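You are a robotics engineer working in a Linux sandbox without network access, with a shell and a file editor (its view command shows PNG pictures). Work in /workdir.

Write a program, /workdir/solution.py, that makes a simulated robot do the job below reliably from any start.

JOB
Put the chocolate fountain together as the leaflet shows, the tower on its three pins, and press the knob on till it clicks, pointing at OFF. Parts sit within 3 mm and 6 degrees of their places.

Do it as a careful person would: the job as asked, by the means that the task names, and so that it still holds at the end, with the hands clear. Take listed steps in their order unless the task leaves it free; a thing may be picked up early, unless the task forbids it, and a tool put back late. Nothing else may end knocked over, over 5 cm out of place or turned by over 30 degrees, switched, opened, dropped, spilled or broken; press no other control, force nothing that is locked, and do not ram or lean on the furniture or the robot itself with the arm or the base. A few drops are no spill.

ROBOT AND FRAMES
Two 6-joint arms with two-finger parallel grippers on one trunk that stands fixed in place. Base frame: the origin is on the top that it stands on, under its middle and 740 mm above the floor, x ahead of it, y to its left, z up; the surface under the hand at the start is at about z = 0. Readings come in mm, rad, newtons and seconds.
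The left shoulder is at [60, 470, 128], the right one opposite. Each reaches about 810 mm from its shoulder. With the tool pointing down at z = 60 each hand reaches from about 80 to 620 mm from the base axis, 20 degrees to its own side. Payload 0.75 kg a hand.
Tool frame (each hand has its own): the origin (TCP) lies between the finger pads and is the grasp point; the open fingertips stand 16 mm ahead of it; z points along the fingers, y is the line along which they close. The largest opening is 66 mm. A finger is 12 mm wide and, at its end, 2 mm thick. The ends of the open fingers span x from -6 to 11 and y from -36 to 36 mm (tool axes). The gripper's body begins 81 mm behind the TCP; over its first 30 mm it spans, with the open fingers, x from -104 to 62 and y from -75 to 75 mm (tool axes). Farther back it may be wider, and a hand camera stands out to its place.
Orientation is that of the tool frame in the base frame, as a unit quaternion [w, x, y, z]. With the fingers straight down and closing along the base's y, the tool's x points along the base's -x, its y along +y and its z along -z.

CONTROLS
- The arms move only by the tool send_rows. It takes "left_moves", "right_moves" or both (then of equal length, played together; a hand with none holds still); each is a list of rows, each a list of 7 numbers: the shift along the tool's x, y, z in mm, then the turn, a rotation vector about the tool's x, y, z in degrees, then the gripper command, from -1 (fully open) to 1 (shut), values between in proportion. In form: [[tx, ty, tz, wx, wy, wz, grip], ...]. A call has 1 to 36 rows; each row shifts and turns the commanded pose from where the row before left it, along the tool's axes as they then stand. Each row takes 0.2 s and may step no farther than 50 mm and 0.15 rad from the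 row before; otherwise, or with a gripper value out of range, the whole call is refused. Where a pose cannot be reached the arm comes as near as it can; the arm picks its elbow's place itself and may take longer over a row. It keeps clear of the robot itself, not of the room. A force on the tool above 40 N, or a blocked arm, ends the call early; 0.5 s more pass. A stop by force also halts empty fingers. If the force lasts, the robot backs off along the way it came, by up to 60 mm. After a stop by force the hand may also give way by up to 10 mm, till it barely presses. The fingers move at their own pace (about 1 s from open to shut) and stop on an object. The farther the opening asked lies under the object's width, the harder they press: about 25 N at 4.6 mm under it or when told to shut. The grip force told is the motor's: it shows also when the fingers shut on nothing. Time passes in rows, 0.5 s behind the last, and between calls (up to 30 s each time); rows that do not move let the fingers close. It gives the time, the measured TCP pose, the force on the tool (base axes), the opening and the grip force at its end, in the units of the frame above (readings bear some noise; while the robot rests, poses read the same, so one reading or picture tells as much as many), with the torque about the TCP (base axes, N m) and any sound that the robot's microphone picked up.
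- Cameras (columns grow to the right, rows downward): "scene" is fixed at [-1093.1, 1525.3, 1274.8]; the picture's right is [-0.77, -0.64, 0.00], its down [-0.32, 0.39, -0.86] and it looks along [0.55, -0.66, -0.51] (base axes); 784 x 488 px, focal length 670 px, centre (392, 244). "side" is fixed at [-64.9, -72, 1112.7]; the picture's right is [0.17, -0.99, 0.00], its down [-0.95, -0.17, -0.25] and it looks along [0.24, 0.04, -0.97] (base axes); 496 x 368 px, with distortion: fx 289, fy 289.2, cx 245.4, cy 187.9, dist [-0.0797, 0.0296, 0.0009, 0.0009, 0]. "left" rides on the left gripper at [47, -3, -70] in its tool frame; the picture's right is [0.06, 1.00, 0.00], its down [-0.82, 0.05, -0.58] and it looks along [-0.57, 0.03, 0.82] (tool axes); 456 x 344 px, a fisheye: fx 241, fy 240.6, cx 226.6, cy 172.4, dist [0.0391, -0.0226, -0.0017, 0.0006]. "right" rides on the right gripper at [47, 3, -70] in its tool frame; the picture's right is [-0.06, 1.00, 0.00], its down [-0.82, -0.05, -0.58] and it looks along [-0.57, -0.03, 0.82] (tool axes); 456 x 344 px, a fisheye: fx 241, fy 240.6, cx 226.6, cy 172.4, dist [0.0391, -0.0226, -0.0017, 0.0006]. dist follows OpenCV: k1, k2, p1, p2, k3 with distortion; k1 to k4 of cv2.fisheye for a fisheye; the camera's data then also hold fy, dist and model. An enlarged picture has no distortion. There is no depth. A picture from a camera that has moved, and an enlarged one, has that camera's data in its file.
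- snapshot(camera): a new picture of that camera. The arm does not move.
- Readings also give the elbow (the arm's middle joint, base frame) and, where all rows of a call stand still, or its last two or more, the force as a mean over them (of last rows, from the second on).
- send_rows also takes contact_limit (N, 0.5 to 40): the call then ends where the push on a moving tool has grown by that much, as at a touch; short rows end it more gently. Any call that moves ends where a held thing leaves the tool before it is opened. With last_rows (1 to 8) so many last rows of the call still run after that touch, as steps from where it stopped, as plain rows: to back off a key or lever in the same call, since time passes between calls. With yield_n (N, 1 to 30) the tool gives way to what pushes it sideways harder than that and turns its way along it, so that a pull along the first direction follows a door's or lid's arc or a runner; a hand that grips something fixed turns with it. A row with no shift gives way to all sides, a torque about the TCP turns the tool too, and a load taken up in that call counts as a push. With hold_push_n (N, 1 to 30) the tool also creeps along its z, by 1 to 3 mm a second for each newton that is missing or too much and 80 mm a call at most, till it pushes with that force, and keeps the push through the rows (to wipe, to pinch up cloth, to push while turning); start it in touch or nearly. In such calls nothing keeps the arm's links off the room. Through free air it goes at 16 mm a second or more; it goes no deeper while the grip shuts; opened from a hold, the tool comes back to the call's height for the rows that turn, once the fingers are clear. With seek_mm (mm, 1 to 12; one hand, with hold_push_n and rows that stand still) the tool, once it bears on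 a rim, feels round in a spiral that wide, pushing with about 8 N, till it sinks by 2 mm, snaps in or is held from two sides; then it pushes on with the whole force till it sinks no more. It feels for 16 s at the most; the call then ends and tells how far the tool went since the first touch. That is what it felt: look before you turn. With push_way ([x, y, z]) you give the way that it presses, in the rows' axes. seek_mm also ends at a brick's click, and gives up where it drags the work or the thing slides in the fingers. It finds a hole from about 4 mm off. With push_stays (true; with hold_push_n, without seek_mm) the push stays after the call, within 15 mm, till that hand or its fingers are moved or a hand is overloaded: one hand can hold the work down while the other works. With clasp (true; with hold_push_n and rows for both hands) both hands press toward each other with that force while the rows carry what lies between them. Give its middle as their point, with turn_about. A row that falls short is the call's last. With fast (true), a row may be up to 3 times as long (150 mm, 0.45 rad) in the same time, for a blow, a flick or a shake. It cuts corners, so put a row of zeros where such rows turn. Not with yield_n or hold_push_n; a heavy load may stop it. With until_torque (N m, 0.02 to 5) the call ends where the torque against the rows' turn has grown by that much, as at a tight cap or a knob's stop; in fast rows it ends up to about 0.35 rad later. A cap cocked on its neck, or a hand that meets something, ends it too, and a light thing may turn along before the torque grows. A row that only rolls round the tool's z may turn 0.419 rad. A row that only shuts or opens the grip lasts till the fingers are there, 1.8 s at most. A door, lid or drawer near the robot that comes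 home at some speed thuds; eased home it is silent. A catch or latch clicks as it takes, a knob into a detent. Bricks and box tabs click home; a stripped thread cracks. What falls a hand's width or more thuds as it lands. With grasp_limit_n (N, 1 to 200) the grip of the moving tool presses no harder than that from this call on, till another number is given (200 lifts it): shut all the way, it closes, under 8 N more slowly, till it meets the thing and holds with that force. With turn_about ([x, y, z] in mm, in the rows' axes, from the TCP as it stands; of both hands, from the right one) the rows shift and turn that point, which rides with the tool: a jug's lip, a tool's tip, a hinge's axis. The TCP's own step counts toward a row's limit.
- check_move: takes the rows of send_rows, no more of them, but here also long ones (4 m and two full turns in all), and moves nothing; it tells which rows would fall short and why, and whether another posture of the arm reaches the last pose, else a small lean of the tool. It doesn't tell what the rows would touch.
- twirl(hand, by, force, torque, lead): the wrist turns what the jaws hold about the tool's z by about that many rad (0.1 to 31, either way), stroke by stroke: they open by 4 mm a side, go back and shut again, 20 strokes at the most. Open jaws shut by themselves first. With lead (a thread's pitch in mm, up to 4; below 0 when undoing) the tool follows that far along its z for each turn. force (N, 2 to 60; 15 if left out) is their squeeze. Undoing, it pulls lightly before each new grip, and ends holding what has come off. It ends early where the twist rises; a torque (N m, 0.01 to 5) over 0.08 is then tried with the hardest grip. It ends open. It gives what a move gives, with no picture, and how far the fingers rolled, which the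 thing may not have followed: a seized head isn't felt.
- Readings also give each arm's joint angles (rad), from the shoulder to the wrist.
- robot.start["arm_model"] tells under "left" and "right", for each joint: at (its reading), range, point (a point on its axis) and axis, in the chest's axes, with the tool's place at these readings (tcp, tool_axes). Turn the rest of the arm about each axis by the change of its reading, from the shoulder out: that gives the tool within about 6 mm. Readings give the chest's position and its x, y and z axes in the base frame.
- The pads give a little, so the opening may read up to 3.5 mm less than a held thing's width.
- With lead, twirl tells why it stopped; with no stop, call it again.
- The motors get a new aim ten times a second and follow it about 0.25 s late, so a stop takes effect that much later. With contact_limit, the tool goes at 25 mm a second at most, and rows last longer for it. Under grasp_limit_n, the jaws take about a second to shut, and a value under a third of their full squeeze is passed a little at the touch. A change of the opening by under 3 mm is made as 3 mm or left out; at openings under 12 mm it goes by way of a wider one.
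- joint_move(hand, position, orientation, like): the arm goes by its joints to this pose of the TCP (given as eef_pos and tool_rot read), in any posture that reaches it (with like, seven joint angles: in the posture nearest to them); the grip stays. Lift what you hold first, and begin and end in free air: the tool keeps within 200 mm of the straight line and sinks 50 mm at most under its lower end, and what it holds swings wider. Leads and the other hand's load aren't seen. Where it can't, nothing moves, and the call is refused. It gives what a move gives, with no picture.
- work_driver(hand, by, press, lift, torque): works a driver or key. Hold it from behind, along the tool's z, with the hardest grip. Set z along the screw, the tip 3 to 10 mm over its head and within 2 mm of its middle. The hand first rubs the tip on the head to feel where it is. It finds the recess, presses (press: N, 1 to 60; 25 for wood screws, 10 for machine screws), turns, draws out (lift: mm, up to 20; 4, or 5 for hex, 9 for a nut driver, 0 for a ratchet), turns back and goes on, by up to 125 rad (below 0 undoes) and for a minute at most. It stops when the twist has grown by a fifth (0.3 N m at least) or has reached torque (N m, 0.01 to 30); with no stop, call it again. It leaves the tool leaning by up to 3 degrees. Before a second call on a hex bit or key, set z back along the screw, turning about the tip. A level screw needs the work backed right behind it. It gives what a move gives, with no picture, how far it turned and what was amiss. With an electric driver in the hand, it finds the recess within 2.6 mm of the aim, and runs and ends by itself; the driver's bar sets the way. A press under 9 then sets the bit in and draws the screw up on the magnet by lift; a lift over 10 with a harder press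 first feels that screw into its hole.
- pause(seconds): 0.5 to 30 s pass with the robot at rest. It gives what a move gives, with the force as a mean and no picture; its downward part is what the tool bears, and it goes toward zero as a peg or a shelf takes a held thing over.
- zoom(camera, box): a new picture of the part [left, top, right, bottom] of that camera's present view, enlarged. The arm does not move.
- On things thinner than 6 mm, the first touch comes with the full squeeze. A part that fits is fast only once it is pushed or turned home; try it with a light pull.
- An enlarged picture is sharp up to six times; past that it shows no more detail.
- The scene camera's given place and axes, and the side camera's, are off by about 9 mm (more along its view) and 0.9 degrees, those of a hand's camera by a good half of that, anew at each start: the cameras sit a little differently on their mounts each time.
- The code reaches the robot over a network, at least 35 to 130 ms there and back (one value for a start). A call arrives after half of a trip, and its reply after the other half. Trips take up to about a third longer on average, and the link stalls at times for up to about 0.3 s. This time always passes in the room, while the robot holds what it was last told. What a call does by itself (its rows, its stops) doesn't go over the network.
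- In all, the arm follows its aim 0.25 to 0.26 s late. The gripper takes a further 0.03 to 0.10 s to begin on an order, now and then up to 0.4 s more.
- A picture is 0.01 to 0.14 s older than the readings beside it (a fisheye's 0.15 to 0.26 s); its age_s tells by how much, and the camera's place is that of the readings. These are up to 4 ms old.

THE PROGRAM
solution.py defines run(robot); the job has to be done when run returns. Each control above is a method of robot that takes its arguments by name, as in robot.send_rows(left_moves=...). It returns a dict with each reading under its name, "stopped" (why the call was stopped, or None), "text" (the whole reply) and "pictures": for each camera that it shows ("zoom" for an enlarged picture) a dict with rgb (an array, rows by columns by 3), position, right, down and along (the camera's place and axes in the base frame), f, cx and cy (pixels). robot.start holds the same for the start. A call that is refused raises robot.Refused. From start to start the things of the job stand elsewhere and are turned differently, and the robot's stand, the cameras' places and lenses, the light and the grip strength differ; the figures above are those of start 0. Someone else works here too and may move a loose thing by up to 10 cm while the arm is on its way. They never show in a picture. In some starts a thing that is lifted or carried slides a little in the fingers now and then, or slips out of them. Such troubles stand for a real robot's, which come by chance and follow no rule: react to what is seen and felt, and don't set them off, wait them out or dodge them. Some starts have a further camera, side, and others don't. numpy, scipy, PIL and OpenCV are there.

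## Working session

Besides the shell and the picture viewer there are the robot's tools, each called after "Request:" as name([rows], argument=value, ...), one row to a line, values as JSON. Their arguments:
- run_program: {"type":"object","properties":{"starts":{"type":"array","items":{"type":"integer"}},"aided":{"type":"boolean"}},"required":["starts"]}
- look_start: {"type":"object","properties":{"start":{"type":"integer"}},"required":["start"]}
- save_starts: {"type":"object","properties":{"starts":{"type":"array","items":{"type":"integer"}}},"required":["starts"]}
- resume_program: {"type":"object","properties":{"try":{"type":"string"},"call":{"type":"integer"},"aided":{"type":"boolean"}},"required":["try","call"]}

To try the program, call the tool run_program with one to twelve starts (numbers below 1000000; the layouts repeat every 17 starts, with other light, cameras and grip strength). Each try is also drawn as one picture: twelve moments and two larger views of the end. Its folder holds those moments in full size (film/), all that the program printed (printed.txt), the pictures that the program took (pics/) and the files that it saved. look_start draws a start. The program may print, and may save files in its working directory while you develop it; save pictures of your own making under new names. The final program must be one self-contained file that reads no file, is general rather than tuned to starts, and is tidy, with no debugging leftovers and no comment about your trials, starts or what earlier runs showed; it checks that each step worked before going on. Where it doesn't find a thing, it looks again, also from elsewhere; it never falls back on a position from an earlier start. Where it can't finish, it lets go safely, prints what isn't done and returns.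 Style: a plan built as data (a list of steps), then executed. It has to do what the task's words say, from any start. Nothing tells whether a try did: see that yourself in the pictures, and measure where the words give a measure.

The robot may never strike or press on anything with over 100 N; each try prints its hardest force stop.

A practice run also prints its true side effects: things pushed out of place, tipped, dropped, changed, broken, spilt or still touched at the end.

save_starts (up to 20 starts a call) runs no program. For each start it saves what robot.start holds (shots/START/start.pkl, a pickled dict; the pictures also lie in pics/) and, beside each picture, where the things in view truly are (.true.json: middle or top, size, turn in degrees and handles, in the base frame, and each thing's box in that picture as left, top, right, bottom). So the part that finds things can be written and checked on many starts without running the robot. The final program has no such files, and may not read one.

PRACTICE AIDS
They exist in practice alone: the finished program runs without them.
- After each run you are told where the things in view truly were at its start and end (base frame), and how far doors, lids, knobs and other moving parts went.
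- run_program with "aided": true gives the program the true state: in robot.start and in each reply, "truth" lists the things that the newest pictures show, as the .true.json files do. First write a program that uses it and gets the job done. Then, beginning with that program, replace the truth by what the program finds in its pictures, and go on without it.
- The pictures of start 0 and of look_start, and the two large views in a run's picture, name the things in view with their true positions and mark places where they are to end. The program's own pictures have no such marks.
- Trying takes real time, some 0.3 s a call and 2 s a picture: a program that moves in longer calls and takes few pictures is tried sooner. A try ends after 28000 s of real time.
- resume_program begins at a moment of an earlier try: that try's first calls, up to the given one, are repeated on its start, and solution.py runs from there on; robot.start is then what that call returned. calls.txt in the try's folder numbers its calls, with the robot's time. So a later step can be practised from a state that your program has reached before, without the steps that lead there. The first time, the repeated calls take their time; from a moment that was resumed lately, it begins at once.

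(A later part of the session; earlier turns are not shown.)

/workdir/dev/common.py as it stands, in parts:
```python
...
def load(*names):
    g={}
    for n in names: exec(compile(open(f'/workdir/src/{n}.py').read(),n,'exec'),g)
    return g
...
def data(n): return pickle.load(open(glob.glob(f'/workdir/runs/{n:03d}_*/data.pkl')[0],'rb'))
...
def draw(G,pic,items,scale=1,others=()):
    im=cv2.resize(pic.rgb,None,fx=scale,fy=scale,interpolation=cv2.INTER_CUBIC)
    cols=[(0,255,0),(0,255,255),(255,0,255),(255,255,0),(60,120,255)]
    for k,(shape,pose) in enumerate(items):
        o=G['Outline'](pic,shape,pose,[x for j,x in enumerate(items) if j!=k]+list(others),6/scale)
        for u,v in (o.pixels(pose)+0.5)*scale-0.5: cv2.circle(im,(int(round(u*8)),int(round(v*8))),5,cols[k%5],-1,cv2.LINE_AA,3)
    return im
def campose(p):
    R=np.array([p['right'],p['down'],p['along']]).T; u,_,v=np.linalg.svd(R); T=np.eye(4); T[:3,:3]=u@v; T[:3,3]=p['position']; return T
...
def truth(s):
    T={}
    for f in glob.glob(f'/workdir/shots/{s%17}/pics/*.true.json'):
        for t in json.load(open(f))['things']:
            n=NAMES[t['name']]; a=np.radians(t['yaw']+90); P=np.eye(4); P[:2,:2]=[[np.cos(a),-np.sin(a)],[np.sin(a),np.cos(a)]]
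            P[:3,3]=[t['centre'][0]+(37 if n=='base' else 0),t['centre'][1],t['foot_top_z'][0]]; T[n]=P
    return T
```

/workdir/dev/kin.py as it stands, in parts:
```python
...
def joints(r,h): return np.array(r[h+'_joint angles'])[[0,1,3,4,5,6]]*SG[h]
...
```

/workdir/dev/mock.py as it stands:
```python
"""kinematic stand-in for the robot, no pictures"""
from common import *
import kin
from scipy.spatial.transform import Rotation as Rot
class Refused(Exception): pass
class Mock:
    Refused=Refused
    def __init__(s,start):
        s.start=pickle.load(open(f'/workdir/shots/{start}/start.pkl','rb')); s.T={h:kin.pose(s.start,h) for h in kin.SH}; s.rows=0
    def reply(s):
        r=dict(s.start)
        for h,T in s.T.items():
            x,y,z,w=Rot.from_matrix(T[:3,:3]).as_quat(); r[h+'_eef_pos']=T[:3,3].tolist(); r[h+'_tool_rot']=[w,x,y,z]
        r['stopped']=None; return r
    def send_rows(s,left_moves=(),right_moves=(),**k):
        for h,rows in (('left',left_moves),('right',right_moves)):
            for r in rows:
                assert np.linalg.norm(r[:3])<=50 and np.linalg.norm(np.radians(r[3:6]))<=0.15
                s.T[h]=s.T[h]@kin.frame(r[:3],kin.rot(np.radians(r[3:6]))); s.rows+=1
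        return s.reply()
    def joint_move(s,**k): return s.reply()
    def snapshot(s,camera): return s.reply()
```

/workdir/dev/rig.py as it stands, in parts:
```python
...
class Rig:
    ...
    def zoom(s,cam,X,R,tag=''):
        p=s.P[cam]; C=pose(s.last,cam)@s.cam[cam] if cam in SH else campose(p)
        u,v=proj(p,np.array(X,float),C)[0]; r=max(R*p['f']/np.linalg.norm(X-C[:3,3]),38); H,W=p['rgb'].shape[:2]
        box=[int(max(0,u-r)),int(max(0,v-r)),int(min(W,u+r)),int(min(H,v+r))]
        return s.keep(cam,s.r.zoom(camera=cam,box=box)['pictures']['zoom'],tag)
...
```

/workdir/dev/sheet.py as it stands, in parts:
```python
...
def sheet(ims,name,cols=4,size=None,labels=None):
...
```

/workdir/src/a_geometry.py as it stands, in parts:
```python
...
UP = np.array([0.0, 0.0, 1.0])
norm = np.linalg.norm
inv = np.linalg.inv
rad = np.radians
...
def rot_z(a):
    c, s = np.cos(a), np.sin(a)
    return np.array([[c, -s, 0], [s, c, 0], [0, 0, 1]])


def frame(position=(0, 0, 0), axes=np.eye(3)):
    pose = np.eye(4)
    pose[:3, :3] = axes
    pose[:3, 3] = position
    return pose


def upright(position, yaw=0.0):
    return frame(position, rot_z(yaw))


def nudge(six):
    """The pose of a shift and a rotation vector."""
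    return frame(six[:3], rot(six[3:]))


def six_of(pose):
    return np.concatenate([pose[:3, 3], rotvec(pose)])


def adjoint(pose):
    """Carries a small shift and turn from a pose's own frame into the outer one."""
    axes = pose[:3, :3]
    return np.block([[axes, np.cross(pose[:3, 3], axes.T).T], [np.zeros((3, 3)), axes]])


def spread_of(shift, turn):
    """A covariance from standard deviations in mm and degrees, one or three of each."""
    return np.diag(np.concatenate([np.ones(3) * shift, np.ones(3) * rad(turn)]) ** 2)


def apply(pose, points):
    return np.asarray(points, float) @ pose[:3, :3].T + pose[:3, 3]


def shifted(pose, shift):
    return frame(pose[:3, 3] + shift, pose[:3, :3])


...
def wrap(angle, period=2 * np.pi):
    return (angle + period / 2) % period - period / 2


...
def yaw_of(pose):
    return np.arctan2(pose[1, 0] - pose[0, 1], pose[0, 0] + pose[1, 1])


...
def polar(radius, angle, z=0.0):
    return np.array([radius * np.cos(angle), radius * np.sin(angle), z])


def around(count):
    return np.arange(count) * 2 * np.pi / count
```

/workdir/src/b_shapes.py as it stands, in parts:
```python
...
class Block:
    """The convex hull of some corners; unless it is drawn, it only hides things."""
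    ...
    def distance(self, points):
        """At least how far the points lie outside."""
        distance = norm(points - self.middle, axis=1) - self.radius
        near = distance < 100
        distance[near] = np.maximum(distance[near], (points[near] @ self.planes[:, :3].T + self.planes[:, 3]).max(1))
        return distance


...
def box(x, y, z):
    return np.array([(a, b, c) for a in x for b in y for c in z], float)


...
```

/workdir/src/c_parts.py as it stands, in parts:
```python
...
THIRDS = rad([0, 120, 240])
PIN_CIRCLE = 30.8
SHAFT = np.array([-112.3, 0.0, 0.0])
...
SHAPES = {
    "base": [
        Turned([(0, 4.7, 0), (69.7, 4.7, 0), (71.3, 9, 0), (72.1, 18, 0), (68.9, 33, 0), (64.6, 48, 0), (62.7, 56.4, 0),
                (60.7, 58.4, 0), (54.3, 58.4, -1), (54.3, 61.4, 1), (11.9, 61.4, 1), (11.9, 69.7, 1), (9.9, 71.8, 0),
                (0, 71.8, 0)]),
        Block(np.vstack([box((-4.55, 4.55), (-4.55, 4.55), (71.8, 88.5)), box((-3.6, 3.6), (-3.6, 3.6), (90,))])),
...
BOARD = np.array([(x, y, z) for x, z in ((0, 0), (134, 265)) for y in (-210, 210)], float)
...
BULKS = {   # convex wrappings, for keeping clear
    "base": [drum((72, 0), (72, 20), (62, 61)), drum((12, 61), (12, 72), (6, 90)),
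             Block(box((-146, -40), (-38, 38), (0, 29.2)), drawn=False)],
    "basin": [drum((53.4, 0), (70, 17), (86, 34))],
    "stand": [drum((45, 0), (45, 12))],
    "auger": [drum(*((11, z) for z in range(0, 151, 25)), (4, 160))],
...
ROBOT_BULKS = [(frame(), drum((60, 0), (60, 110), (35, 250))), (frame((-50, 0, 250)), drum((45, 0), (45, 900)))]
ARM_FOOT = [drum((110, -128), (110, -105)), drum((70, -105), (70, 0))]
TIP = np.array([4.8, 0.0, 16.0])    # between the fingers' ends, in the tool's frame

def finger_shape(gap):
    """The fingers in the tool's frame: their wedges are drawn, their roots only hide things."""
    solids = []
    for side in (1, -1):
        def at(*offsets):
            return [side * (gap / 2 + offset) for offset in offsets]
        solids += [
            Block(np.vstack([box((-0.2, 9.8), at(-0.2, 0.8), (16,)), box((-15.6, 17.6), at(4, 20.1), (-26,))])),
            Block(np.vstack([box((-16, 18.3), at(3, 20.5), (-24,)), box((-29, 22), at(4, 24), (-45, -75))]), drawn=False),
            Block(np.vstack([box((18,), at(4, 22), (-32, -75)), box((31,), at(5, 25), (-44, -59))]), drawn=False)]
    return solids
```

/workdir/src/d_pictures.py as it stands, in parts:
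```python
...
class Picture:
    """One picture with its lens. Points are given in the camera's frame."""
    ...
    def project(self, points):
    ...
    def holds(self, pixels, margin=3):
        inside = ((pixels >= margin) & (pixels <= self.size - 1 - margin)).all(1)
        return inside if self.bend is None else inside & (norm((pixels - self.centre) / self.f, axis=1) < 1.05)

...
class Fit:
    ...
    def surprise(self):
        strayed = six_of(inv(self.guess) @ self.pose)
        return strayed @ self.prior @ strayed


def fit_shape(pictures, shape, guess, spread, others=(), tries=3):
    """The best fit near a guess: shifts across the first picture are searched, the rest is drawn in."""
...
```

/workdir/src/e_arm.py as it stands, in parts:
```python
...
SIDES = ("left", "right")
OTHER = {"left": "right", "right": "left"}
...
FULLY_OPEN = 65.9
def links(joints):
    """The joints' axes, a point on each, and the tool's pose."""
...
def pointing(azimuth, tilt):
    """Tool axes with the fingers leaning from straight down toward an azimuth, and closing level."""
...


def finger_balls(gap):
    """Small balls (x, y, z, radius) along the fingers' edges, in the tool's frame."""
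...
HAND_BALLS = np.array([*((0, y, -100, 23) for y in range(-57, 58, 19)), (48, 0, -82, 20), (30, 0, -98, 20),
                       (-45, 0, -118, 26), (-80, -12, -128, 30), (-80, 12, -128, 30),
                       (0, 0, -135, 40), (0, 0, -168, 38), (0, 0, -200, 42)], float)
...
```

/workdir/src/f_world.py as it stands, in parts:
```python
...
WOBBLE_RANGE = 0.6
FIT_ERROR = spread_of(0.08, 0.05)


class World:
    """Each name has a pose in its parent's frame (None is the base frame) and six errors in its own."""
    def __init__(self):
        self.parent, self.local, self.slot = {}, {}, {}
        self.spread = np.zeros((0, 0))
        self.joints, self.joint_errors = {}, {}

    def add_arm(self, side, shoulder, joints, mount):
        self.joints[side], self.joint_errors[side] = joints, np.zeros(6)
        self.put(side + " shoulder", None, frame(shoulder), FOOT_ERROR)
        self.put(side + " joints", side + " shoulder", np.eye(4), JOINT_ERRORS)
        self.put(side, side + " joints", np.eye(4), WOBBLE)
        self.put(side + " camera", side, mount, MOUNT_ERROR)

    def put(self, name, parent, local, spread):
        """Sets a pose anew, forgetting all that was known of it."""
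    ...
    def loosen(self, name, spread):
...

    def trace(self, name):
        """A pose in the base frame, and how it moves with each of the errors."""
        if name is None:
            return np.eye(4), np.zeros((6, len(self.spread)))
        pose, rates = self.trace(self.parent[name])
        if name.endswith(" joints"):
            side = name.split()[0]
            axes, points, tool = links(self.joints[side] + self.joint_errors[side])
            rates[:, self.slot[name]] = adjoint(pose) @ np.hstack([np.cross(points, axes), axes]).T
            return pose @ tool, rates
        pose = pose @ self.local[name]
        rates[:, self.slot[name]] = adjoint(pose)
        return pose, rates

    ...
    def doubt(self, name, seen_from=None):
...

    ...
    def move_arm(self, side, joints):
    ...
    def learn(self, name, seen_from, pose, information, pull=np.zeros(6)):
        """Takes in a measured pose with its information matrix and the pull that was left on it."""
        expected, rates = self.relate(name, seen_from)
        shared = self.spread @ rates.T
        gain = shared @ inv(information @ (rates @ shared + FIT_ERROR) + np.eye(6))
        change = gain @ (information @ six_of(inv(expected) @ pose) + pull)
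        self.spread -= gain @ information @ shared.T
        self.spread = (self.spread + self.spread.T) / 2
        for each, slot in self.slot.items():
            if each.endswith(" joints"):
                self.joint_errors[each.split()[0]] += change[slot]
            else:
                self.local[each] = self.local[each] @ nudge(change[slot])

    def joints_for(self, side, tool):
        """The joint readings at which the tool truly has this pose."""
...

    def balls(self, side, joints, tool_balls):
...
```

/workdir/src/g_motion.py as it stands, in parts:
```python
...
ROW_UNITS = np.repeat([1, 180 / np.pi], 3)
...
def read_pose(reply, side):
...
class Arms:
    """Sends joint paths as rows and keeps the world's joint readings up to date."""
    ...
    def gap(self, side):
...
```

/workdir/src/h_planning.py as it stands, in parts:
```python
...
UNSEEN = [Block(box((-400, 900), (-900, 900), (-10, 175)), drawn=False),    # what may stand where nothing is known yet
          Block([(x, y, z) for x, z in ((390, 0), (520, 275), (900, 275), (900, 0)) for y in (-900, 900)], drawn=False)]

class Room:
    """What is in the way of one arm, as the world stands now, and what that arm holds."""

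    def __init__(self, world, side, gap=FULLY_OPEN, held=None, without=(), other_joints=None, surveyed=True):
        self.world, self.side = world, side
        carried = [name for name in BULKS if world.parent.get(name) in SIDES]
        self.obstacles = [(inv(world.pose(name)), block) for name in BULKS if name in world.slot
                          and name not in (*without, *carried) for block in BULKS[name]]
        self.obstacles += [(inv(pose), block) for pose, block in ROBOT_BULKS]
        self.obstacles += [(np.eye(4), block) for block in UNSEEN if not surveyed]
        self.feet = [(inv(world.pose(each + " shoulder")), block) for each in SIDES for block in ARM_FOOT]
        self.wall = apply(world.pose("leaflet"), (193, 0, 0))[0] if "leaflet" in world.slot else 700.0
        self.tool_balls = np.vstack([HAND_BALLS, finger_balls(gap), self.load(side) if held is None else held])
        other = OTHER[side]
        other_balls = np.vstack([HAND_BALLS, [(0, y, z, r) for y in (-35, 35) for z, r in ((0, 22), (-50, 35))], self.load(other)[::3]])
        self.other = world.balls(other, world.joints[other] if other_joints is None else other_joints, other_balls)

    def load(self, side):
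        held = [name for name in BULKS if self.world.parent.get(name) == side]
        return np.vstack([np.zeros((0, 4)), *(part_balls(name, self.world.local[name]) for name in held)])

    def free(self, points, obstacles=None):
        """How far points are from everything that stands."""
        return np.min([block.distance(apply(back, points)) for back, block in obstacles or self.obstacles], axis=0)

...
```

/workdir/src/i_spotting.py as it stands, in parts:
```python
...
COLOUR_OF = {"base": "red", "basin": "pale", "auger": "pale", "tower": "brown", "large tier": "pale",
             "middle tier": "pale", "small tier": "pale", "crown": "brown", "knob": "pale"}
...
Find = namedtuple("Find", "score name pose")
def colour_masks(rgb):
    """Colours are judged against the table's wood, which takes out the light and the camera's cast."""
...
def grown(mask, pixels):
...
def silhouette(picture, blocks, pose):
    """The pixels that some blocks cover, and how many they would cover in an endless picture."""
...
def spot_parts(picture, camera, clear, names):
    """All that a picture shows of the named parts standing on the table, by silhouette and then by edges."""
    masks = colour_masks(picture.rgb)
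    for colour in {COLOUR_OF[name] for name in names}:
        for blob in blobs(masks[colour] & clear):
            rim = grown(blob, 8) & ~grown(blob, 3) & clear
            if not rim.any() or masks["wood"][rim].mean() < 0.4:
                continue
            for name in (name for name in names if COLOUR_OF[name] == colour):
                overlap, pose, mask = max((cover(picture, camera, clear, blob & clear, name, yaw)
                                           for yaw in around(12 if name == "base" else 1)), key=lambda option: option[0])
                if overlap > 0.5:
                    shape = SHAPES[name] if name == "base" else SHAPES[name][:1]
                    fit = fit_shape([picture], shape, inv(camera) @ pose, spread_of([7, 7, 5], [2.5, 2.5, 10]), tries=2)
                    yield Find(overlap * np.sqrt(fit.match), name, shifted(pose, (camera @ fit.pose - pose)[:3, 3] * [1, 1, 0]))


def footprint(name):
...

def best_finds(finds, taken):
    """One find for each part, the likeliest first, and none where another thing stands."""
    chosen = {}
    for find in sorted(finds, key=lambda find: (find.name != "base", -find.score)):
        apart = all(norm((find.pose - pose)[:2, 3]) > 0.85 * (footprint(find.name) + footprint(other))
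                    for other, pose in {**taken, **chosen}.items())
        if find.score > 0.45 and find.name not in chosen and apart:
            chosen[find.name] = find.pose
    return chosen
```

```bash
cd /workdir && python - <<'E'
import re
s=open('src/i_spotting.py').read()
a=s.index('def best_finds')
s=s[:a]+'''def best_finds(finds, taken):
    """One pose for each part: those that most pictures agree on come first, and none where another stands."""
    def support(find):
        return sum(each.score - 0.4 for each in finds if each.name == find.name and norm((each.pose - find.pose)[:2, 3]) < 30)

    finds, chosen = [find for find in finds if find.score > 0.45], {}
    for find in sorted(finds, key=lambda find: -support(find) * find.score):
        apart = all(norm((find.pose - pose)[:2, 3]) > 0.85 * (footprint(find.name) + footprint(other))
                    for other, pose in {**taken, **chosen}.items())
        if find.name not in chosen and support(find) > 0.15 and apart:
            chosen[find.name] = find.pose
    return chosen


MAP_CELL = 6.0
MAP = np.mgrid[-100:900:MAP_CELL, -800:800:MAP_CELL].transpose(1, 2, 0)


def table_map(picture, camera, clear):
    """Seen from above, which cells of the table a picture shows as wood, and which as pale."""
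    points = apply(inv(camera), np.pad(MAP.reshape(-1, 2), ((0, 0), (0, 1))))
    pixels = picture.project(points).astype(np.float32).reshape(MAP.shape)
    masks = colour_masks(picture.rgb)
    return [cv2.remap((masks[colour] & clear).astype(np.float32), pixels, None, cv2.INTER_NEAREST) for colour in ("wood", "pale")]


def spot_leaflet(maps):
    """The leaflet's foot: a pale strip of its width where no picture shows wood, with wood before and beside it."""
    wood, pale = np.max(maps, axis=0)
    bare = wood - pale * (1 - wood)
    half = BOARD[:, 1].max()
    offsets = np.mgrid[-45:46, -45:46].transpose(1, 2, 0) * MAP_CELL
    options = []
    for yaw in rad(np.arange(-45, 46, 3)):
        x, y = (offsets @ rot_z(yaw)[:2, :2]).transpose(2, 0, 1)
        strip, within, beside = (x > 0) & (x < 40), np.abs(y) < half, (np.abs(y) > half) & (np.abs(y) < half + 30)
        zones = [(-1, strip & within), (1, (x < 0) & (x > -30) & within), (0.5, strip & beside),
                 (-0.5, strip & within & (np.abs(y) > half - 30))]
        score = cv2.filter2D(bare, -1, sum(weight * zone / zone.sum() for weight, zone in zones).astype(np.float32)) / 3
        cell = np.unravel_index(score.argmax(), score.shape)
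        options.append(Find(score[cell], "leaflet", upright([*MAP[cell], 0], yaw)))
    return max(options, key=lambda find: find.score)
'''
s=s.replace("spread_of([7, 7, 5], [2.5, 2.5, 10]), tries=2)","spread_of([6, 6, 3], [2, 2, 10]), tries=2)")
open('src/i_spotting.py','w').write(s)
s=open('src/f_world.py').read()
s=s.replace('''    def trace(self, name):''','''    def turn(self, name, yaw):
        """Turns a thing's frame about its own axis; what is known of that axis stays."""
        change = np.eye(len(self.spread))
        change[self.slot[name], self.slot[name]] = adjoint(upright(0 * UP, -yaw))
        self.spread = change @ self.spread @ change.T
        self.local[name] = self.local[name] @ upright(0 * UP, yaw)

    def trace(self, name):''')
s=s.replace('''FIT_ERROR = spread_of(0.08, 0.05)
''','''FIT_ERROR = spread_of(0.1, 0.1)
DEPTH_ERROR = 0.004                 # of the distance: sizes are known no better
''')
s=s.replace('''        gain = shared @ inv(information @ (rates @ shared + FIT_ERROR) + np.eye(6))
''','''        depth = np.pad(DEPTH_ERROR * inv(pose)[:3, 3], (0, 3))
        gain = shared @ inv(information @ (rates @ shared + FIT_ERROR + np.outer(depth, depth)) + np.eye(6))
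''')
open('src/f_world.py','w').write(s)
E
cat > src/j_eyes.py <<'E'
# ----------------------------------------------------------------------------------------------
# Looking: every fit of a known thing improves the knowledge of the thing and of the arm
# ----------------------------------------------------------------------------------------------

ON_TABLE = spread_of([15, 15, 0.3], [0.2, 0.2, 6])
SLACK = spread_of(0.5, 0.3)
GOOD_MATCH = 0.5

Shot = namedtuple("Shot", "side joints picture")


def bounds(name):
    """A ball around a thing, in its own frame."""
    corners = np.vstack([block.corners for block in BULKS[name]])
    middle = (corners.min(0) + corners.max(0)) / 2
    return middle, norm(corners - middle, axis=1).max()


class Eyes:
    def __init__(self, robot, world, arms):
        self.robot, self.world, self.arms = robot, world, arms
        self.keyed = {"base", "leaflet"}    # the things whose turn about their axis is known

    def things(self):
        return [name for name in SHAPES if name in self.world.slot]

    def shape(self, name):
        return SHAPES[name] if name in self.keyed else SHAPES[name][:1]

    def shoot(self, side):
        return Shot(side, dict(self.world.joints), Picture(self.robot.snapshot(camera=side)["pictures"][side]))

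    def recall(self, joints):
        for side in SIDES:
            self.world.move_arm(side, joints[side])

    def screens(self, side, name):
        """The shapes that may hide a thing from a camera, with their poses."""
        camera = side + " camera"
        middle, radius = bounds(name)
        target = apply(self.world.pose(name, camera), middle)
        screens = [(finger_shape(self.arms.gap(each)) + (HAND_SHAPE if each != side else []), self.world.pose(each, camera))
                   for each in SIDES]
        for other in self.things():
            pose, (middle, reach) = self.world.pose(other, camera), bounds(other)
            centre = apply(pose, middle)
            nearest = target * np.clip(centre @ target / (target @ target), 0, 1)
            if other != name and norm(centre - nearest) < radius + reach:
                screens.append((SHAPES[other], pose))
        return screens

    def fit(self, name, side, pictures, shape=None):
        camera = side + " camera"
        return fit_shape(pictures, shape or self.shape(name), self.world.pose(name, camera),
                         2 * self.world.doubt(name, camera) + SLACK, self.screens(side, name))

    def measure(self, name, side, pictures, shape=None, least=GOOD_MATCH):
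        """Fits a thing near where it is thought to be, and learns from that if the fit is good."""
        fit = self.fit(name, side, pictures, shape)
        good = fit.match > least and fit.count >= 20 and fit.surprise() < 25
        log("measure", name, side, good, round(fit.match, 2), fit.count, round(fit.surprise(), 1), six_of(inv(fit.guess) @ fit.pose) * ROW_UNITS, fit=fit)
        if good:
            self.world.learn(name, side + " camera", fit.pose, fit.information, fit.pull)
        return good

    def find_fingers(self, shot):
        """Learns how the camera sits on its hand from the open fingers in its picture."""
        camera = shot.side + " camera"
        guess, spread = self.world.pose(shot.side, camera), spread_of([4.5, 4.5, 2], 0.3)
        fit = max((fit_shape([shot.picture], finger_shape(self.arms.gap(shot.side)), guess @ nudge([0, 0, depth, 0, 0, 0]), spread)
                   for depth in range(-9, 10, 3)), key=lambda fit: fit.match)
        log("fingers", shot.side, round(fit.match, 2), six_of(inv(guess) @ fit.pose) * ROW_UNITS)
        if fit.match > GOOD_MATCH:
            self.world.learn(shot.side, camera, fit.pose, fit.information / 4, fit.pull / 4)

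    def clear_part(self, shot, without):
        """The pixels of a picture that neither the robot nor a known thing covers."""
        camera, picture = shot.side + " camera", shot.picture
        covers = [(finger_shape(self.arms.gap(shot.side)), self.world.pose(shot.side, camera))]
        covers += [([block], self.world.pose(None, camera) @ pose) for pose, block in ROBOT_BULKS[:1]]
        covers += [(BULKS[name], self.world.pose(name, camera)) for name in self.things() if name not in (*without, "stand")]
        covered = np.any([silhouette(picture, blocks, pose)[0] for blocks, pose in covers], axis=0)
        pixels = np.indices(covered.shape)[::-1].reshape(2, -1).T
        return ~grown(covered, 4) & picture.holds(pixels, 0).reshape(covered.shape)

    def in_each(self, shots):
        """Goes through earlier pictures with the arms as they were then."""
        now = dict(self.world.joints)
        for shot in shots:
            self.recall(shot.joints)
            yield shot
        self.recall(now)

    def spot(self, shots, names):
        """Finds things anywhere on the table in some pictures; tells which ones."""
        if names == ["leaflet"]:
            find = spot_leaflet([table_map(shot.picture, self.world.pose(shot.side + " camera"), self.clear_part(shot, names))
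                                 for shot in self.in_each(shots)])
            log("leaflet", find.score)
            found = {"leaflet": find.pose} if find.score > 0.5 else {}
        else:
            finds = [find for shot in self.in_each(shots)
                     for find in spot_parts(shot.picture, self.world.pose(shot.side + " camera"), self.clear_part(shot, names), names)]
            found = best_finds(finds, {name: self.world.pose(name) for name in self.things()
                                       if name not in (*names, "leaflet", "stand") and self.world.parent[name] not in SIDES})
        for name, pose in found.items():
            self.world.put(name, None, pose, ON_TABLE)
        nearest_first = sorted(shots, key=lambda shot: min([self.slant(shot, name) for name in found], default=0))
        for shot in self.in_each(nearest_first):
            for name in found:
                self.measure(name, shot.side, [shot.picture])
        return list(found)

    def slant(self, shot, name):
        tool = self.world.local[shot.side + " shoulder"] @ links(shot.joints[shot.side])[2]
        return norm(self.world.pose(name)[:2, 3] - tool[:2, 3])
E
python - <<'E'
s=open('/workdir/src/c_parts.py').read()
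s=s.replace('''def finger_shape(gap):''','''HAND_SHAPE = [Block(box((-25, 25), (-78, 78), (-125, -76)), drawn=False), Block(box((-40, 66), (-25, 25), (-240, -66)), drawn=False)]


def finger_shape(gap):''')
open('/workdir/src/c_parts.py','w').write(s)
E
cat > dev/t14.py <<'E'
from common import *
from mock import Mock
G=load('a_geometry','b_shapes','c_parts','d_pictures','e_arm','f_world','g_motion','h_planning','i_spotting','j_eyes'); globals().update(G)
NM={'large tier':'large','middle tier':'middle','small tier':'small'}
LOG=[]
G['log']=lambda *a,**k: LOG.append(a)
ims=[]
for s in map(int,sys.argv[1:]):
    D=pickle.load(open(f'/workdir/runs/013_start{s}/data.pkl','rb')); T=truth(s); t=time.time(); LOG.clear()
    T['leaflet']=T['leaflet']@frame((-96.5,0,0))
    R=Mock(0); R.start=D['start']; W=World(); A=Arms(R,W); E=Eyes(R,W,A)
    shots=[Shot(p['side'],p['joints'],Picture(p)) for p in D['pics']]
    for sh in E.in_each([shots[0],shots[5]]): E.find_fingers(sh)
    for names in (['base'],['basin','tower'],['large tier','middle tier','small tier','crown','knob','auger'],['leaflet']): E.spot(shots,names)
    print(s,round(time.time()-t,1),' '.join(f"{n[:4]}:{norm((W.pose(n)-T[NM.get(n,n)])[:2,3]):.1f}({sum(l[3] for l in LOG if l[0]=='measure' and l[1]==n)})" if n in W.slot else n+':MISSING' for n in [*COLOUR_OF,'leaflet']),[l[1:] for l in LOG if l[0] in('leaflet',)], 'mount',six_of(inv(inv(read_pose(R.start,'left'))@campose(R.start['pictures']['left']))@W.local['left camera'])*ROW_UNITS)
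    for sh in E.in_each([shots[0],shots[6]]):
        c=sh.side+' camera'; ims.append(draw(G,sh.picture,[(E.shape(n),W.pose(n,c)) for n in E.things()]+[(finger_shape(65.9),W.pose(sh.side,c))]))
sheet(ims,'a',4)
E
python dev/t14.py 102 103 105 106 110 112 116 117
```

```text
102 10.2 base:3.5(10) basi:2.5(6) auge:6.1(4) towe:3.0(7) larg:4.0(7) midd:3.5(7) smal:5.7(2) crow:3.6(4) knob:2.0(3) leaf:3.6(9) [(np.float32(0.92035747),)] mount [ 0.05  0.05 -2.37  0.21  0.36  0.17]
103 10.2 base:4.5(10) basi:3.8(5) auge:2.2(3) towe:3.3(7) larg:4.4(8) midd:4.7(7) smal:5.1(5) crow:4.1(5) knob:5.6(3) leaf:2.4(10) [(np.float32(0.95678073),)] mount [ -1.1  -10.42   0.05  -0.04  -0.26  -0.4 ]
105 9.8 base:4.8(10) basi:4.4(7) auge:5.4(5) towe:6.1(5) larg:3.3(8) midd:5.1(7) smal:2.3(4) crow:2.1(5) knob:4.1(2) leaf:29.8(4) [(np.float32(0.96143836),)] mount [ 1.65 -7.23  6.2   0.02  0.3   0.1 ]
106 11.9 base:0.9(10) basi:0.2(4) auge:2.4(5) towe:3.7(8) larg:0.7(9) midd:1.2(8) smal:0.1(3) crow:1.5(7) knob:2.0(5) leaf:2.8(9) [(np.float32(0.9474496),)] mount [ 0.34 -6.69 -5.38  0.17 -0.1   0.01]
110 9.8 base:2.3(10) basi:1.5(7) auge:1.9(7) towe:4.1(8) larg:4.8(8) midd:4.8(4) smal:8.0(3) crow:6.2(4) knob:4.1(3) leaf:4.9(8) [(np.float32(0.9033735),)] mount [ 0.99 -2.99 -9.81  0.04 -0.18 -0.11]
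112 11.6 base:2.8(10) basi:4.3(6) auge:7.6(4) towe:5.1(5) larg:2.2(8) midd:4.8(8) smal:2.5(5) crow:2.2(4) knob:2.2(3) leaf:4.3(9) [(np.float32(0.95494956),)] mount [ 1.8  -4.28  3.31  0.14  0.29  0.15]
116 11.9 base:1.5(10) basi:1.2(5) auge:3.5(5) towe:1.9(6) larg:3.1(7) midd:1.3(8) smal:3.6(6) crow:1.8(5) knob:3.2(7) leaf:0.8(9) [(np.float32(0.99436396),)] mount [-4.55 -1.41 -1.42 -0.01  0.32  0.05]
117 13.6 base:2.6(10) basi:3.5(4) auge:2.1(6) towe:2.1(7) larg:2.7(9) midd:3.1(8) smal:2.4(4) crow:3.1(5) knob:1.7(6) leaf:0.8(7) [(np.float32(0.9935588),)] mount [ 3.54 -3.24 -1.45 -0.21 -0.28 -0.38]
```

View /workdir/v/a.png

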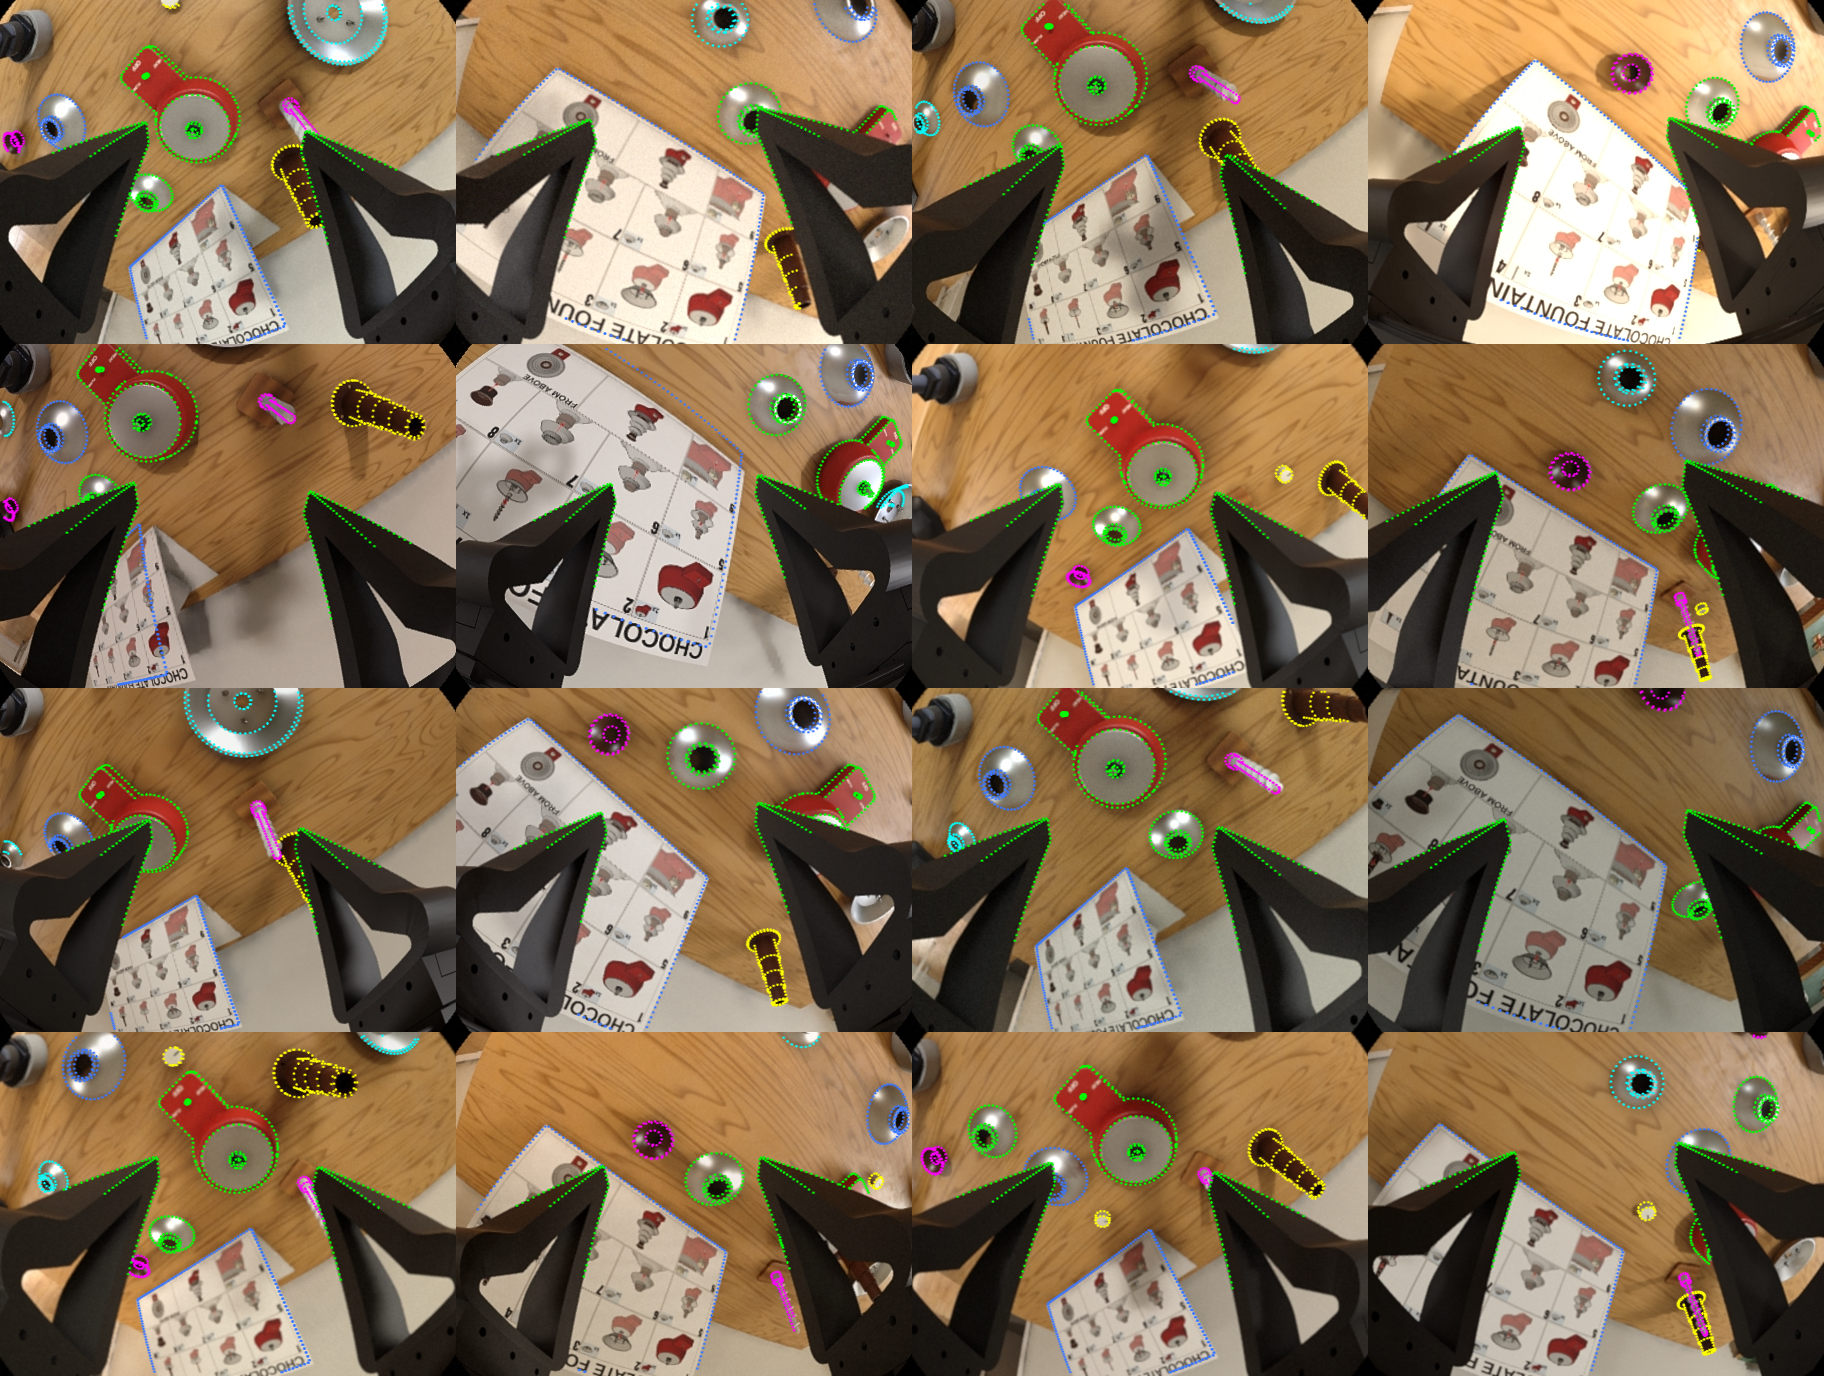

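```bash
cd /workdir && python - <<'E'
s=open('src/j_eyes.py').read()
s=s.replace('''            for name in found:
                self.measure(name, shot.side, [shot.picture])
''','''            for name in found.keys() - {"leaflet", "auger"}:    # print and blade would mislead the fit
                self.measure(name, shot.side, [shot.picture])
''')
s=s.replace('''        for name, pose in found.items():
            self.world.put(name, None, pose, ON_TABLE)
''','''        for name, pose in found.items():
            self.world.put(name, None, pose, ON_TABLE)
            self.keyed -= {name} - {"base", "leaflet"}
''')
s=s.replace('''    def recall(self, joints):''','''    def close_up(self, side, point, radius):
        """A picture of a ball in the base frame, enlarged where that shows more."""
        lens, seen = self.lens[side], apply(self.world.pose(None, side + " camera"), point)
        half = max(38, radius * lens.f[0] / norm(seen))
        if half > 125:
            return self.shoot(side).picture
        u, v = np.clip(lens.project(seen)[0], half, lens.size - half)
        reply = self.robot.zoom(camera=side, box=[round(a) for a in (u - half, v - half, u + half, v + half)])
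        return Picture(reply["pictures"]["zoom"])

    def portrait(self, side, name, margin=8):
        middle, radius = bounds(name)
        return self.close_up(side, apply(self.world.pose(name), middle), radius + margin)

    def recall(self, joints):''')
s=s.replace('''        self.keyed = {"base", "leaflet"}''','''        self.lens = {side: Picture(robot.start["pictures"][side]) for side in SIDES}
        self.keyed = {"base", "leaflet"}''')
s=s.replace('''    def find_fingers(self, shot):''','''    def find_turn(self, name, side, pictures):
        """Finds how a part is turned about its axis by its pins, holes, blade or pointer."""
        camera = side + " camera"
        pose, doubt = self.world.pose(name, camera), 2 * self.world.doubt(name, camera) + SLACK
        doubt[5], doubt[:, 5], doubt[5, 5] = 0, 0, rad(6) ** 2
        screens = self.screens(side, name) + [(SHAPES[name][:1], pose)]
        fits = []
        for yaw in np.arange(0, 2 * np.pi / FOLD[name], rad(30 if name == "auger" else 10)):
            turn = adjoint(upright(0 * UP, -yaw))
            fits.append(fit_shape(pictures, SHAPES[name][1:], pose @ upright(0 * UP, yaw), turn @ doubt @ turn.T, screens, 2))
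        best = max(fits, key=lambda fit: fit.match * min(1, fit.count / 12) - 0.003 * fit.surprise())
        log("turn", name, np.array([fit.match for fit in fits]), best.count, fit=best)
        if best.match < GOOD_MATCH:
            return False
        self.world.turn(name, yaw_of(inv(pose) @ best.pose))
        self.world.loosen(name, spread_of(0, [0, 0, 3]))
        self.world.learn(name, camera, best.pose, best.information / 9, best.pull / 9)
        self.keyed.add(name)
        return self.measure(name, side, pictures)

    def find_fingers(self, shot):''')
s=s.replace('''Shot = namedtuple''','''FOLD = {"basin": 3, "tower": 3, "auger": 1, "knob": 1}     # the parts that are not round, and their symmetry

Shot = namedtuple''')
s=s.replace('''            self.world.put(name, None, pose, ON_TABLE)
''','''            self.world.put(name, None, pose, ON_TABLE if name == "base" else ROUND_ON_TABLE)
''')
s=s.replace('''SLACK = ''','''ROUND_ON_TABLE = spread_of([10, 10, 0.3], [0.2, 0.2, 0.1])
SLACK = ''')
open('src/j_eyes.py','w').write(s)

s=open('src/i_spotting.py').read()
a=s.index('    def support(find)'); b=s.index('MAP_CELL =')
s=s[:a]+'''    def agreeing(find):
        return [each for each in finds if each.name == find.name and norm((each.pose - find.pose)[:2, 3]) < 30]

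    def support(find):
        return sum(each.score - 0.4 for each in agreeing(find))

    finds, chosen = [find for find in finds if find.score > 0.45], {}
    for find in sorted(finds, key=lambda find: -support(find) * find.score):
        apart = all(norm((find.pose - pose)[:2, 3]) > 0.85 * (footprint(find.name) + footprint(other))
                    for other, pose in {**taken, **chosen}.items())
        if find.name not in chosen and support(find) > 0.15 and apart:
            chosen[find.name] = frame(np.median([each.pose[:3, 3] for each in agreeing(find)], axis=0), find.pose[:3, :3])
    return chosen


'''+s[b:]
open('src/i_spotting.py','w').write(s)

s=open('src/h_planning.py').read()
a=s.index('class Room:'); b=s.index('    def load(self, side):')
s=s[:a]+'''class Room:
    """What is in the way of one arm as the world stands now; the other arm may be given in several postures."""

    def __init__(self, world, side, gap=FULLY_OPEN, without=(), other_postures=None):
        self.world, self.side = world, side
        standing = [name for name in BULKS if name in world.slot and name not in without and world.parent[name] not in SIDES]
        self.obstacles = [(inv(world.pose(name)), block) for name in standing for block in BULKS[name]]
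        self.obstacles += [(inv(pose), block) for pose, block in ROBOT_BULKS]
        self.obstacles += [(np.eye(4), block) for block in UNSEEN if not world.surveyed]
        self.feet = [(inv(world.pose(each + " shoulder")), block) for each in SIDES for block in ARM_FOOT]
        self.wall = apply(world.pose("leaflet"), (193, 0, 0))[0] if "leaflet" in world.slot else 700.0
        self.tool_balls = np.vstack([HAND_BALLS, finger_balls(gap), self.load(side)])
        other = OTHER[side]
        other_balls = np.vstack([HAND_BALLS, [(0, y, z, r) for y in (-35, 35) for z, r in ((0, 22), (-50, 35))], self.load(other)[::3]])
        self.other = np.vstack([world.balls(other, joints, other_balls) for joints in other_postures or [world.joints[other]]])

'''+s[b:]
open('src/h_planning.py','w').write(s)
s=open('src/f_world.py').read()
s=s.replace('''        self.joints, self.joint_errors = {}, {}
''','''        self.joints, self.joint_errors = {}, {}
        self.surveyed = False
''')
open('src/f_world.py','w').write(s)
E
cat > src/k_grasps.py <<'E'
# ----------------------------------------------------------------------------------------------
# Choosing a hand and a grasp with which a part can be taken and also set down
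# ----------------------------------------------------------------------------------------------

HOME = np.array([0, -0.55, 1.55, 0, 1.6, 0])
PAD = TIP - 4 * UP                  # the point of the tool that comes to a part's axis
WORK_ROOM = 9.0
FINGER_ALLOWANCE = 8.5              # fingers may come so much nearer to things than the rest of the arm

Hold = namedtuple("Hold", "height width tilts")     # tilts of the hand in degrees, the best liked first
HOLDS = {
    "basin": [Hold(18.5, 59.1, (10, 0, 20, -10, -20))],
    "auger": [Hold(155.0, 8.9, (20, 30, 10, 40, 50))],
    "tower": [Hold(152.0, 30.7, (30, 40, 20, 50, 60)), Hold(119.0, 36.9, (40, 50, 60))],
    "large tier": [Hold(34.5, 51.0, (40, 35, 45, 50, -40, -50))],
    "middle tier": [Hold(30.5, 45.0, (35, 30, 40, 45, 50, -40, -50))],
    "small tier": [Hold(26.5, 39.0, (25, 15, 35, 45, 50, -30, -45))],
    "crown": [Hold(25.0, 58.0, (20, 10, 30, 40, 50, -30))],
    "knob": [Hold(10.0, 28.6, (20, 15, 30, 10, 40, 0, -20, -30))],
}

Grasp = namedtuple("Grasp", "pose width dislike")   # the tool's pose in the part's frame
Move = namedtuple("Move", "side grasp goal")


def grasps(name):
    """The basin is held across two of its pins, every other part across its axis."""
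    if name == "basin":
        lines = [(polar(-PIN_CIRCLE / 2, pin), pin + flip) for pin in THIRDS for flip in (0, np.pi)]
    else:
        lines = [(0 * UP, azimuth) for azimuth in around(24)]
    for k, hold in enumerate(HOLDS[name]):
        for (i, tilt), (middle, azimuth) in product(enumerate(hold.tilts), lines):
            axes = pointing(azimuth, rad(tilt))
            yield Grasp(frame(middle + hold.height * UP - axes @ PAD, axes), hold.width, 0.25 * i + 0.5 * k)


def opening_for(grasp):
    return min(FULLY_OPEN, grasp.width + 22)


def hover(tool):
    """The pose from which the open hand comes to a grasp, and to which it leaves."""
    return shifted(tool, 25 * UP - 55 * tool[:3, 2])


class Chooser:
    """Rates the ways of one hand to a part, at the part's present pose or at a goal."""

    def __init__(self, world, side, name):
        self.world, self.side, self.name = world, side, name
        self.room = Room(world, side, without=[name], other_postures=[HOME])
        self.known = {}

    def rate(self, pose, grasp, rise):
        """The awkwardness of the postures from the hover to the grasp and up by a rise; infinite if they don't work."""
        tool = pose @ grasp.pose
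        key = (rise, *tool[:3].round(1).ravel())
        if key not in self.known:
            tools = [tool, hover(tool), shifted(tool, rise / 2 * UP), shifted(tool, rise * UP)]
            postures = np.array([self.world.joints_for(self.side, each) for each in tools])
            self.known[key] = max(map(strain, postures))
            if self.known[key] < np.inf:
                self.room.tool_balls = np.vstack([HAND_BALLS, finger_balls(opening_for(grasp)) - [0, 0, 0, FINGER_ALLOWANCE]])
                from_part = min((block.distance(apply(grasp.pose, HAND_BALLS[:, :3])) - HAND_BALLS[:, 3]).min() for block in BULKS[self.name])
                room = min(self.room.room(postures).min(), from_part + 5)
                self.known[key] += 3 * np.exp((WORK_ROOM - room) / 6) if room > WORK_ROOM else np.inf
        return self.known[key]


def choose_move(world, name, goals, rise, start=None):
    """The best hand, grasp and goal for bringing a part down on one of some goals from a rise above."""
    start = world.pose(name) if start is None else start
    options = []
    for side in SIDES:
        chooser = Chooser(world, side, name)
        for grasp in grasps(name):
            taking = chooser.rate(start, grasp, LIFT)
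            for goal in goals if taking < np.inf else []:
                turn = abs(wrap(yaw_of(inv(start) @ goal)))
                options.append((taking + chooser.rate(goal, grasp, rise) + grasp.dislike + 0.05 * turn, Move(side, grasp, goal)))
    return min(options, key=lambda option: option[0], default=(np.inf, None))


LIFT = 45.0
E
cat > src/m_plan.py <<'E'
# ----------------------------------------------------------------------------------------------
# The leaflet's steps
# ----------------------------------------------------------------------------------------------

# A part goes onto another at a seat, in one of so many turns. It comes down from above, and at each
# gate (its height over the seat, and the point of it that leads) a hole meets what goes into it.
Step = namedtuple("Step", "part onto seat turns gates")
PLAN = [
    Step("basin", "base", (0, 0, 61.4), 3, (28.6, 10.4)),
    Step("auger", "base", (0, 0, 71.8), 4, (18.2,)),
    Step("tower", "basin", (0, 0, 12), 3, (158.4, 14)),
    Step("large tier", "tower", (0, 0, 38.1), 24, (103.6, 37.9)),
    Step("middle tier", "tower", (0, 0, 80.0), 24, (65.7, 34)),
    Step("small tier", "tower", (0, 0, 118.0), 24, (31.7,)),
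    Step("crown", "tower", (0, 0, 154), 24, (12,)),
    Step("knob", "base", (*SHAFT[:2], 30), 1, (11.6,)),
]
E
cat > dev/t15.py <<'E'
from common import *
from mock import Mock
G=load('a_geometry','b_shapes','c_parts','d_pictures','e_arm','f_world','g_motion','h_planning','i_spotting','j_eyes','k_grasps','m_plan'); globals().update(G)
NM={'large tier':'large','middle tier':'middle','small tier':'small'}
for s in map(int,sys.argv[1:]):
    T=truth(s); T['leaflet']=T['leaflet']@frame((-96.5,0,0)); t=time.time()
    R=Mock(s); W=World(); A=Arms(R,W); W.surveyed=True
    for n in BULKS: W.put(n,None,T[NM.get(n,n)],ON_TABLE)
    out=[]
    for st in PLAN:
        goals=[W.pose(st.onto)@upright(st.seat,a) for a in around(st.turns)]
        rise=st.gates[0]+(32 if 'tier' in st.part else 10)
        c,m=choose_move(W,st.part,goals,rise)
        if m is None or c==np.inf: out.append(f'{st.part[:4]}:NONE'); g=goals[0]
        else:
            z=(W.pose(st.part)@m.grasp.pose)[:3]; z2=(m.goal@m.grasp.pose)[:3]; g=m.goal
            out.append(f"{st.part[:4]}:{m.side[0]}{c:.1f}t{np.degrees(np.arcsin(-z[2,0])):.0f}")
        W.put(st.part,None,g,ON_TABLE)
    print(s,round(time.time()-t),' '.join(out),flush=True)
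E
(python dev/t15.py 0 1 2 3 4 5 6 7 8 > /tmp/a.txt &  python dev/t15.py 9 10 11 12 13 14 15 16 > /tmp/b.txt; wait; cat /tmp/a.txt /tmp/b.txt)
```

```text
0 2 basi:l0.8t10 auge:l0.1t20 towe:l0.7t30 larg:l1.8t40 midd:l1.3t35 smal:r2.1t45 crow:r2.4t50 knob:l6.3t-20
1 2 basi:l1.0t10 auge:l0.1t20 towe:l0.5t30 larg:l2.0t35 midd:r2.6t50 smal:r2.9t50 crow:r2.4t50 knob:NONE
2 2 basi:l1.1t0 auge:l0.2t20 towe:l0.6t30 larg:l1.9t35 midd:l1.5t35 smal:l2.3t15 crow:NONE knob:NONE
3 1 basi:l1.4t0 auge:l0.2t20 towe:l0.6t30 larg:r1.9t40 midd:r1.7t35 smal:r3.3t50 crow:r3.4t40 knob:NONE
4 2 basi:l1.1t0 auge:l0.3t20 towe:l0.7t40 larg:l1.4t40 midd:l2.2t35 smal:l2.7t50 crow:NONE knob:l4.6t20
5 2 basi:l1.2t0 auge:l0.1t20 towe:l0.7t30 larg:l2.1t35 midd:l1.6t35 smal:l1.9t35 crow:l2.2t50 knob:NONE
6 2 basi:l1.1t10 auge:l0.4t30 towe:l0.7t30 larg:l2.2t35 midd:l2.0t45 smal:l2.1t35 crow:NONE knob:l5.8t-20
7 2 basi:l1.2t10 auge:l0.1t20 towe:l0.6t30 larg:l1.4t40 midd:l0.9t35 smal:l3.8t50 crow:NONE knob:l5.4t-20
8 2 basi:l1.2t10 auge:l0.5t30 towe:l1.2t40 larg:r1.4t40 midd:r0.9t35 smal:r2.2t25 crow:r1.2t30 knob:NONE
9 2 basi:l1.1t10 auge:l0.1t20 towe:l0.7t30 larg:l1.6t40 midd:l3.5t30 smal:l2.8t50 crow:NONE knob:l4.9t20
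10 2 basi:l1.1t0 auge:l0.1t20 towe:l0.5t30 larg:l2.0t40 midd:l0.9t35 smal:r2.9t50 crow:r2.4t50 knob:NONE
11 2 basi:l0.9t10 auge:l0.4t30 towe:l0.6t30 larg:l1.4t40 midd:l2.7t35 smal:l2.4t45 crow:l2.1t50 knob:l5.4t20
12 2 basi:l0.9t10 auge:l0.2t20 towe:l0.5t30 larg:l1.4t40 midd:l0.9t35 smal:l2.4t45 crow:l2.5t50 knob:NONE
13 2 basi:l0.9t10 auge:l0.1t20 towe:l0.6t30 larg:l1.5t40 midd:l1.0t35 smal:l2.4t45 crow:l2.3t50 knob:l4.9t20
14 2 basi:l0.9t10 auge:l0.1t20 towe:l0.7t30 larg:l1.6t40 midd:l1.0t35 smal:l2.2t35 crow:NONE knob:l7.3t30
15 2 basi:l1.0t10 auge:l0.2t20 towe:l0.7t30 larg:l2.2t40 midd:l1.1t35 smal:l2.1t45 crow:l2.2t40 knob:NONE
16 2 basi:l0.9t10 auge:l0.1t20 towe:l0.7t40 larg:l1.4t40 midd:l3.1t30 smal:l2.4t45 crow:l2.0t40 knob:NONE
```

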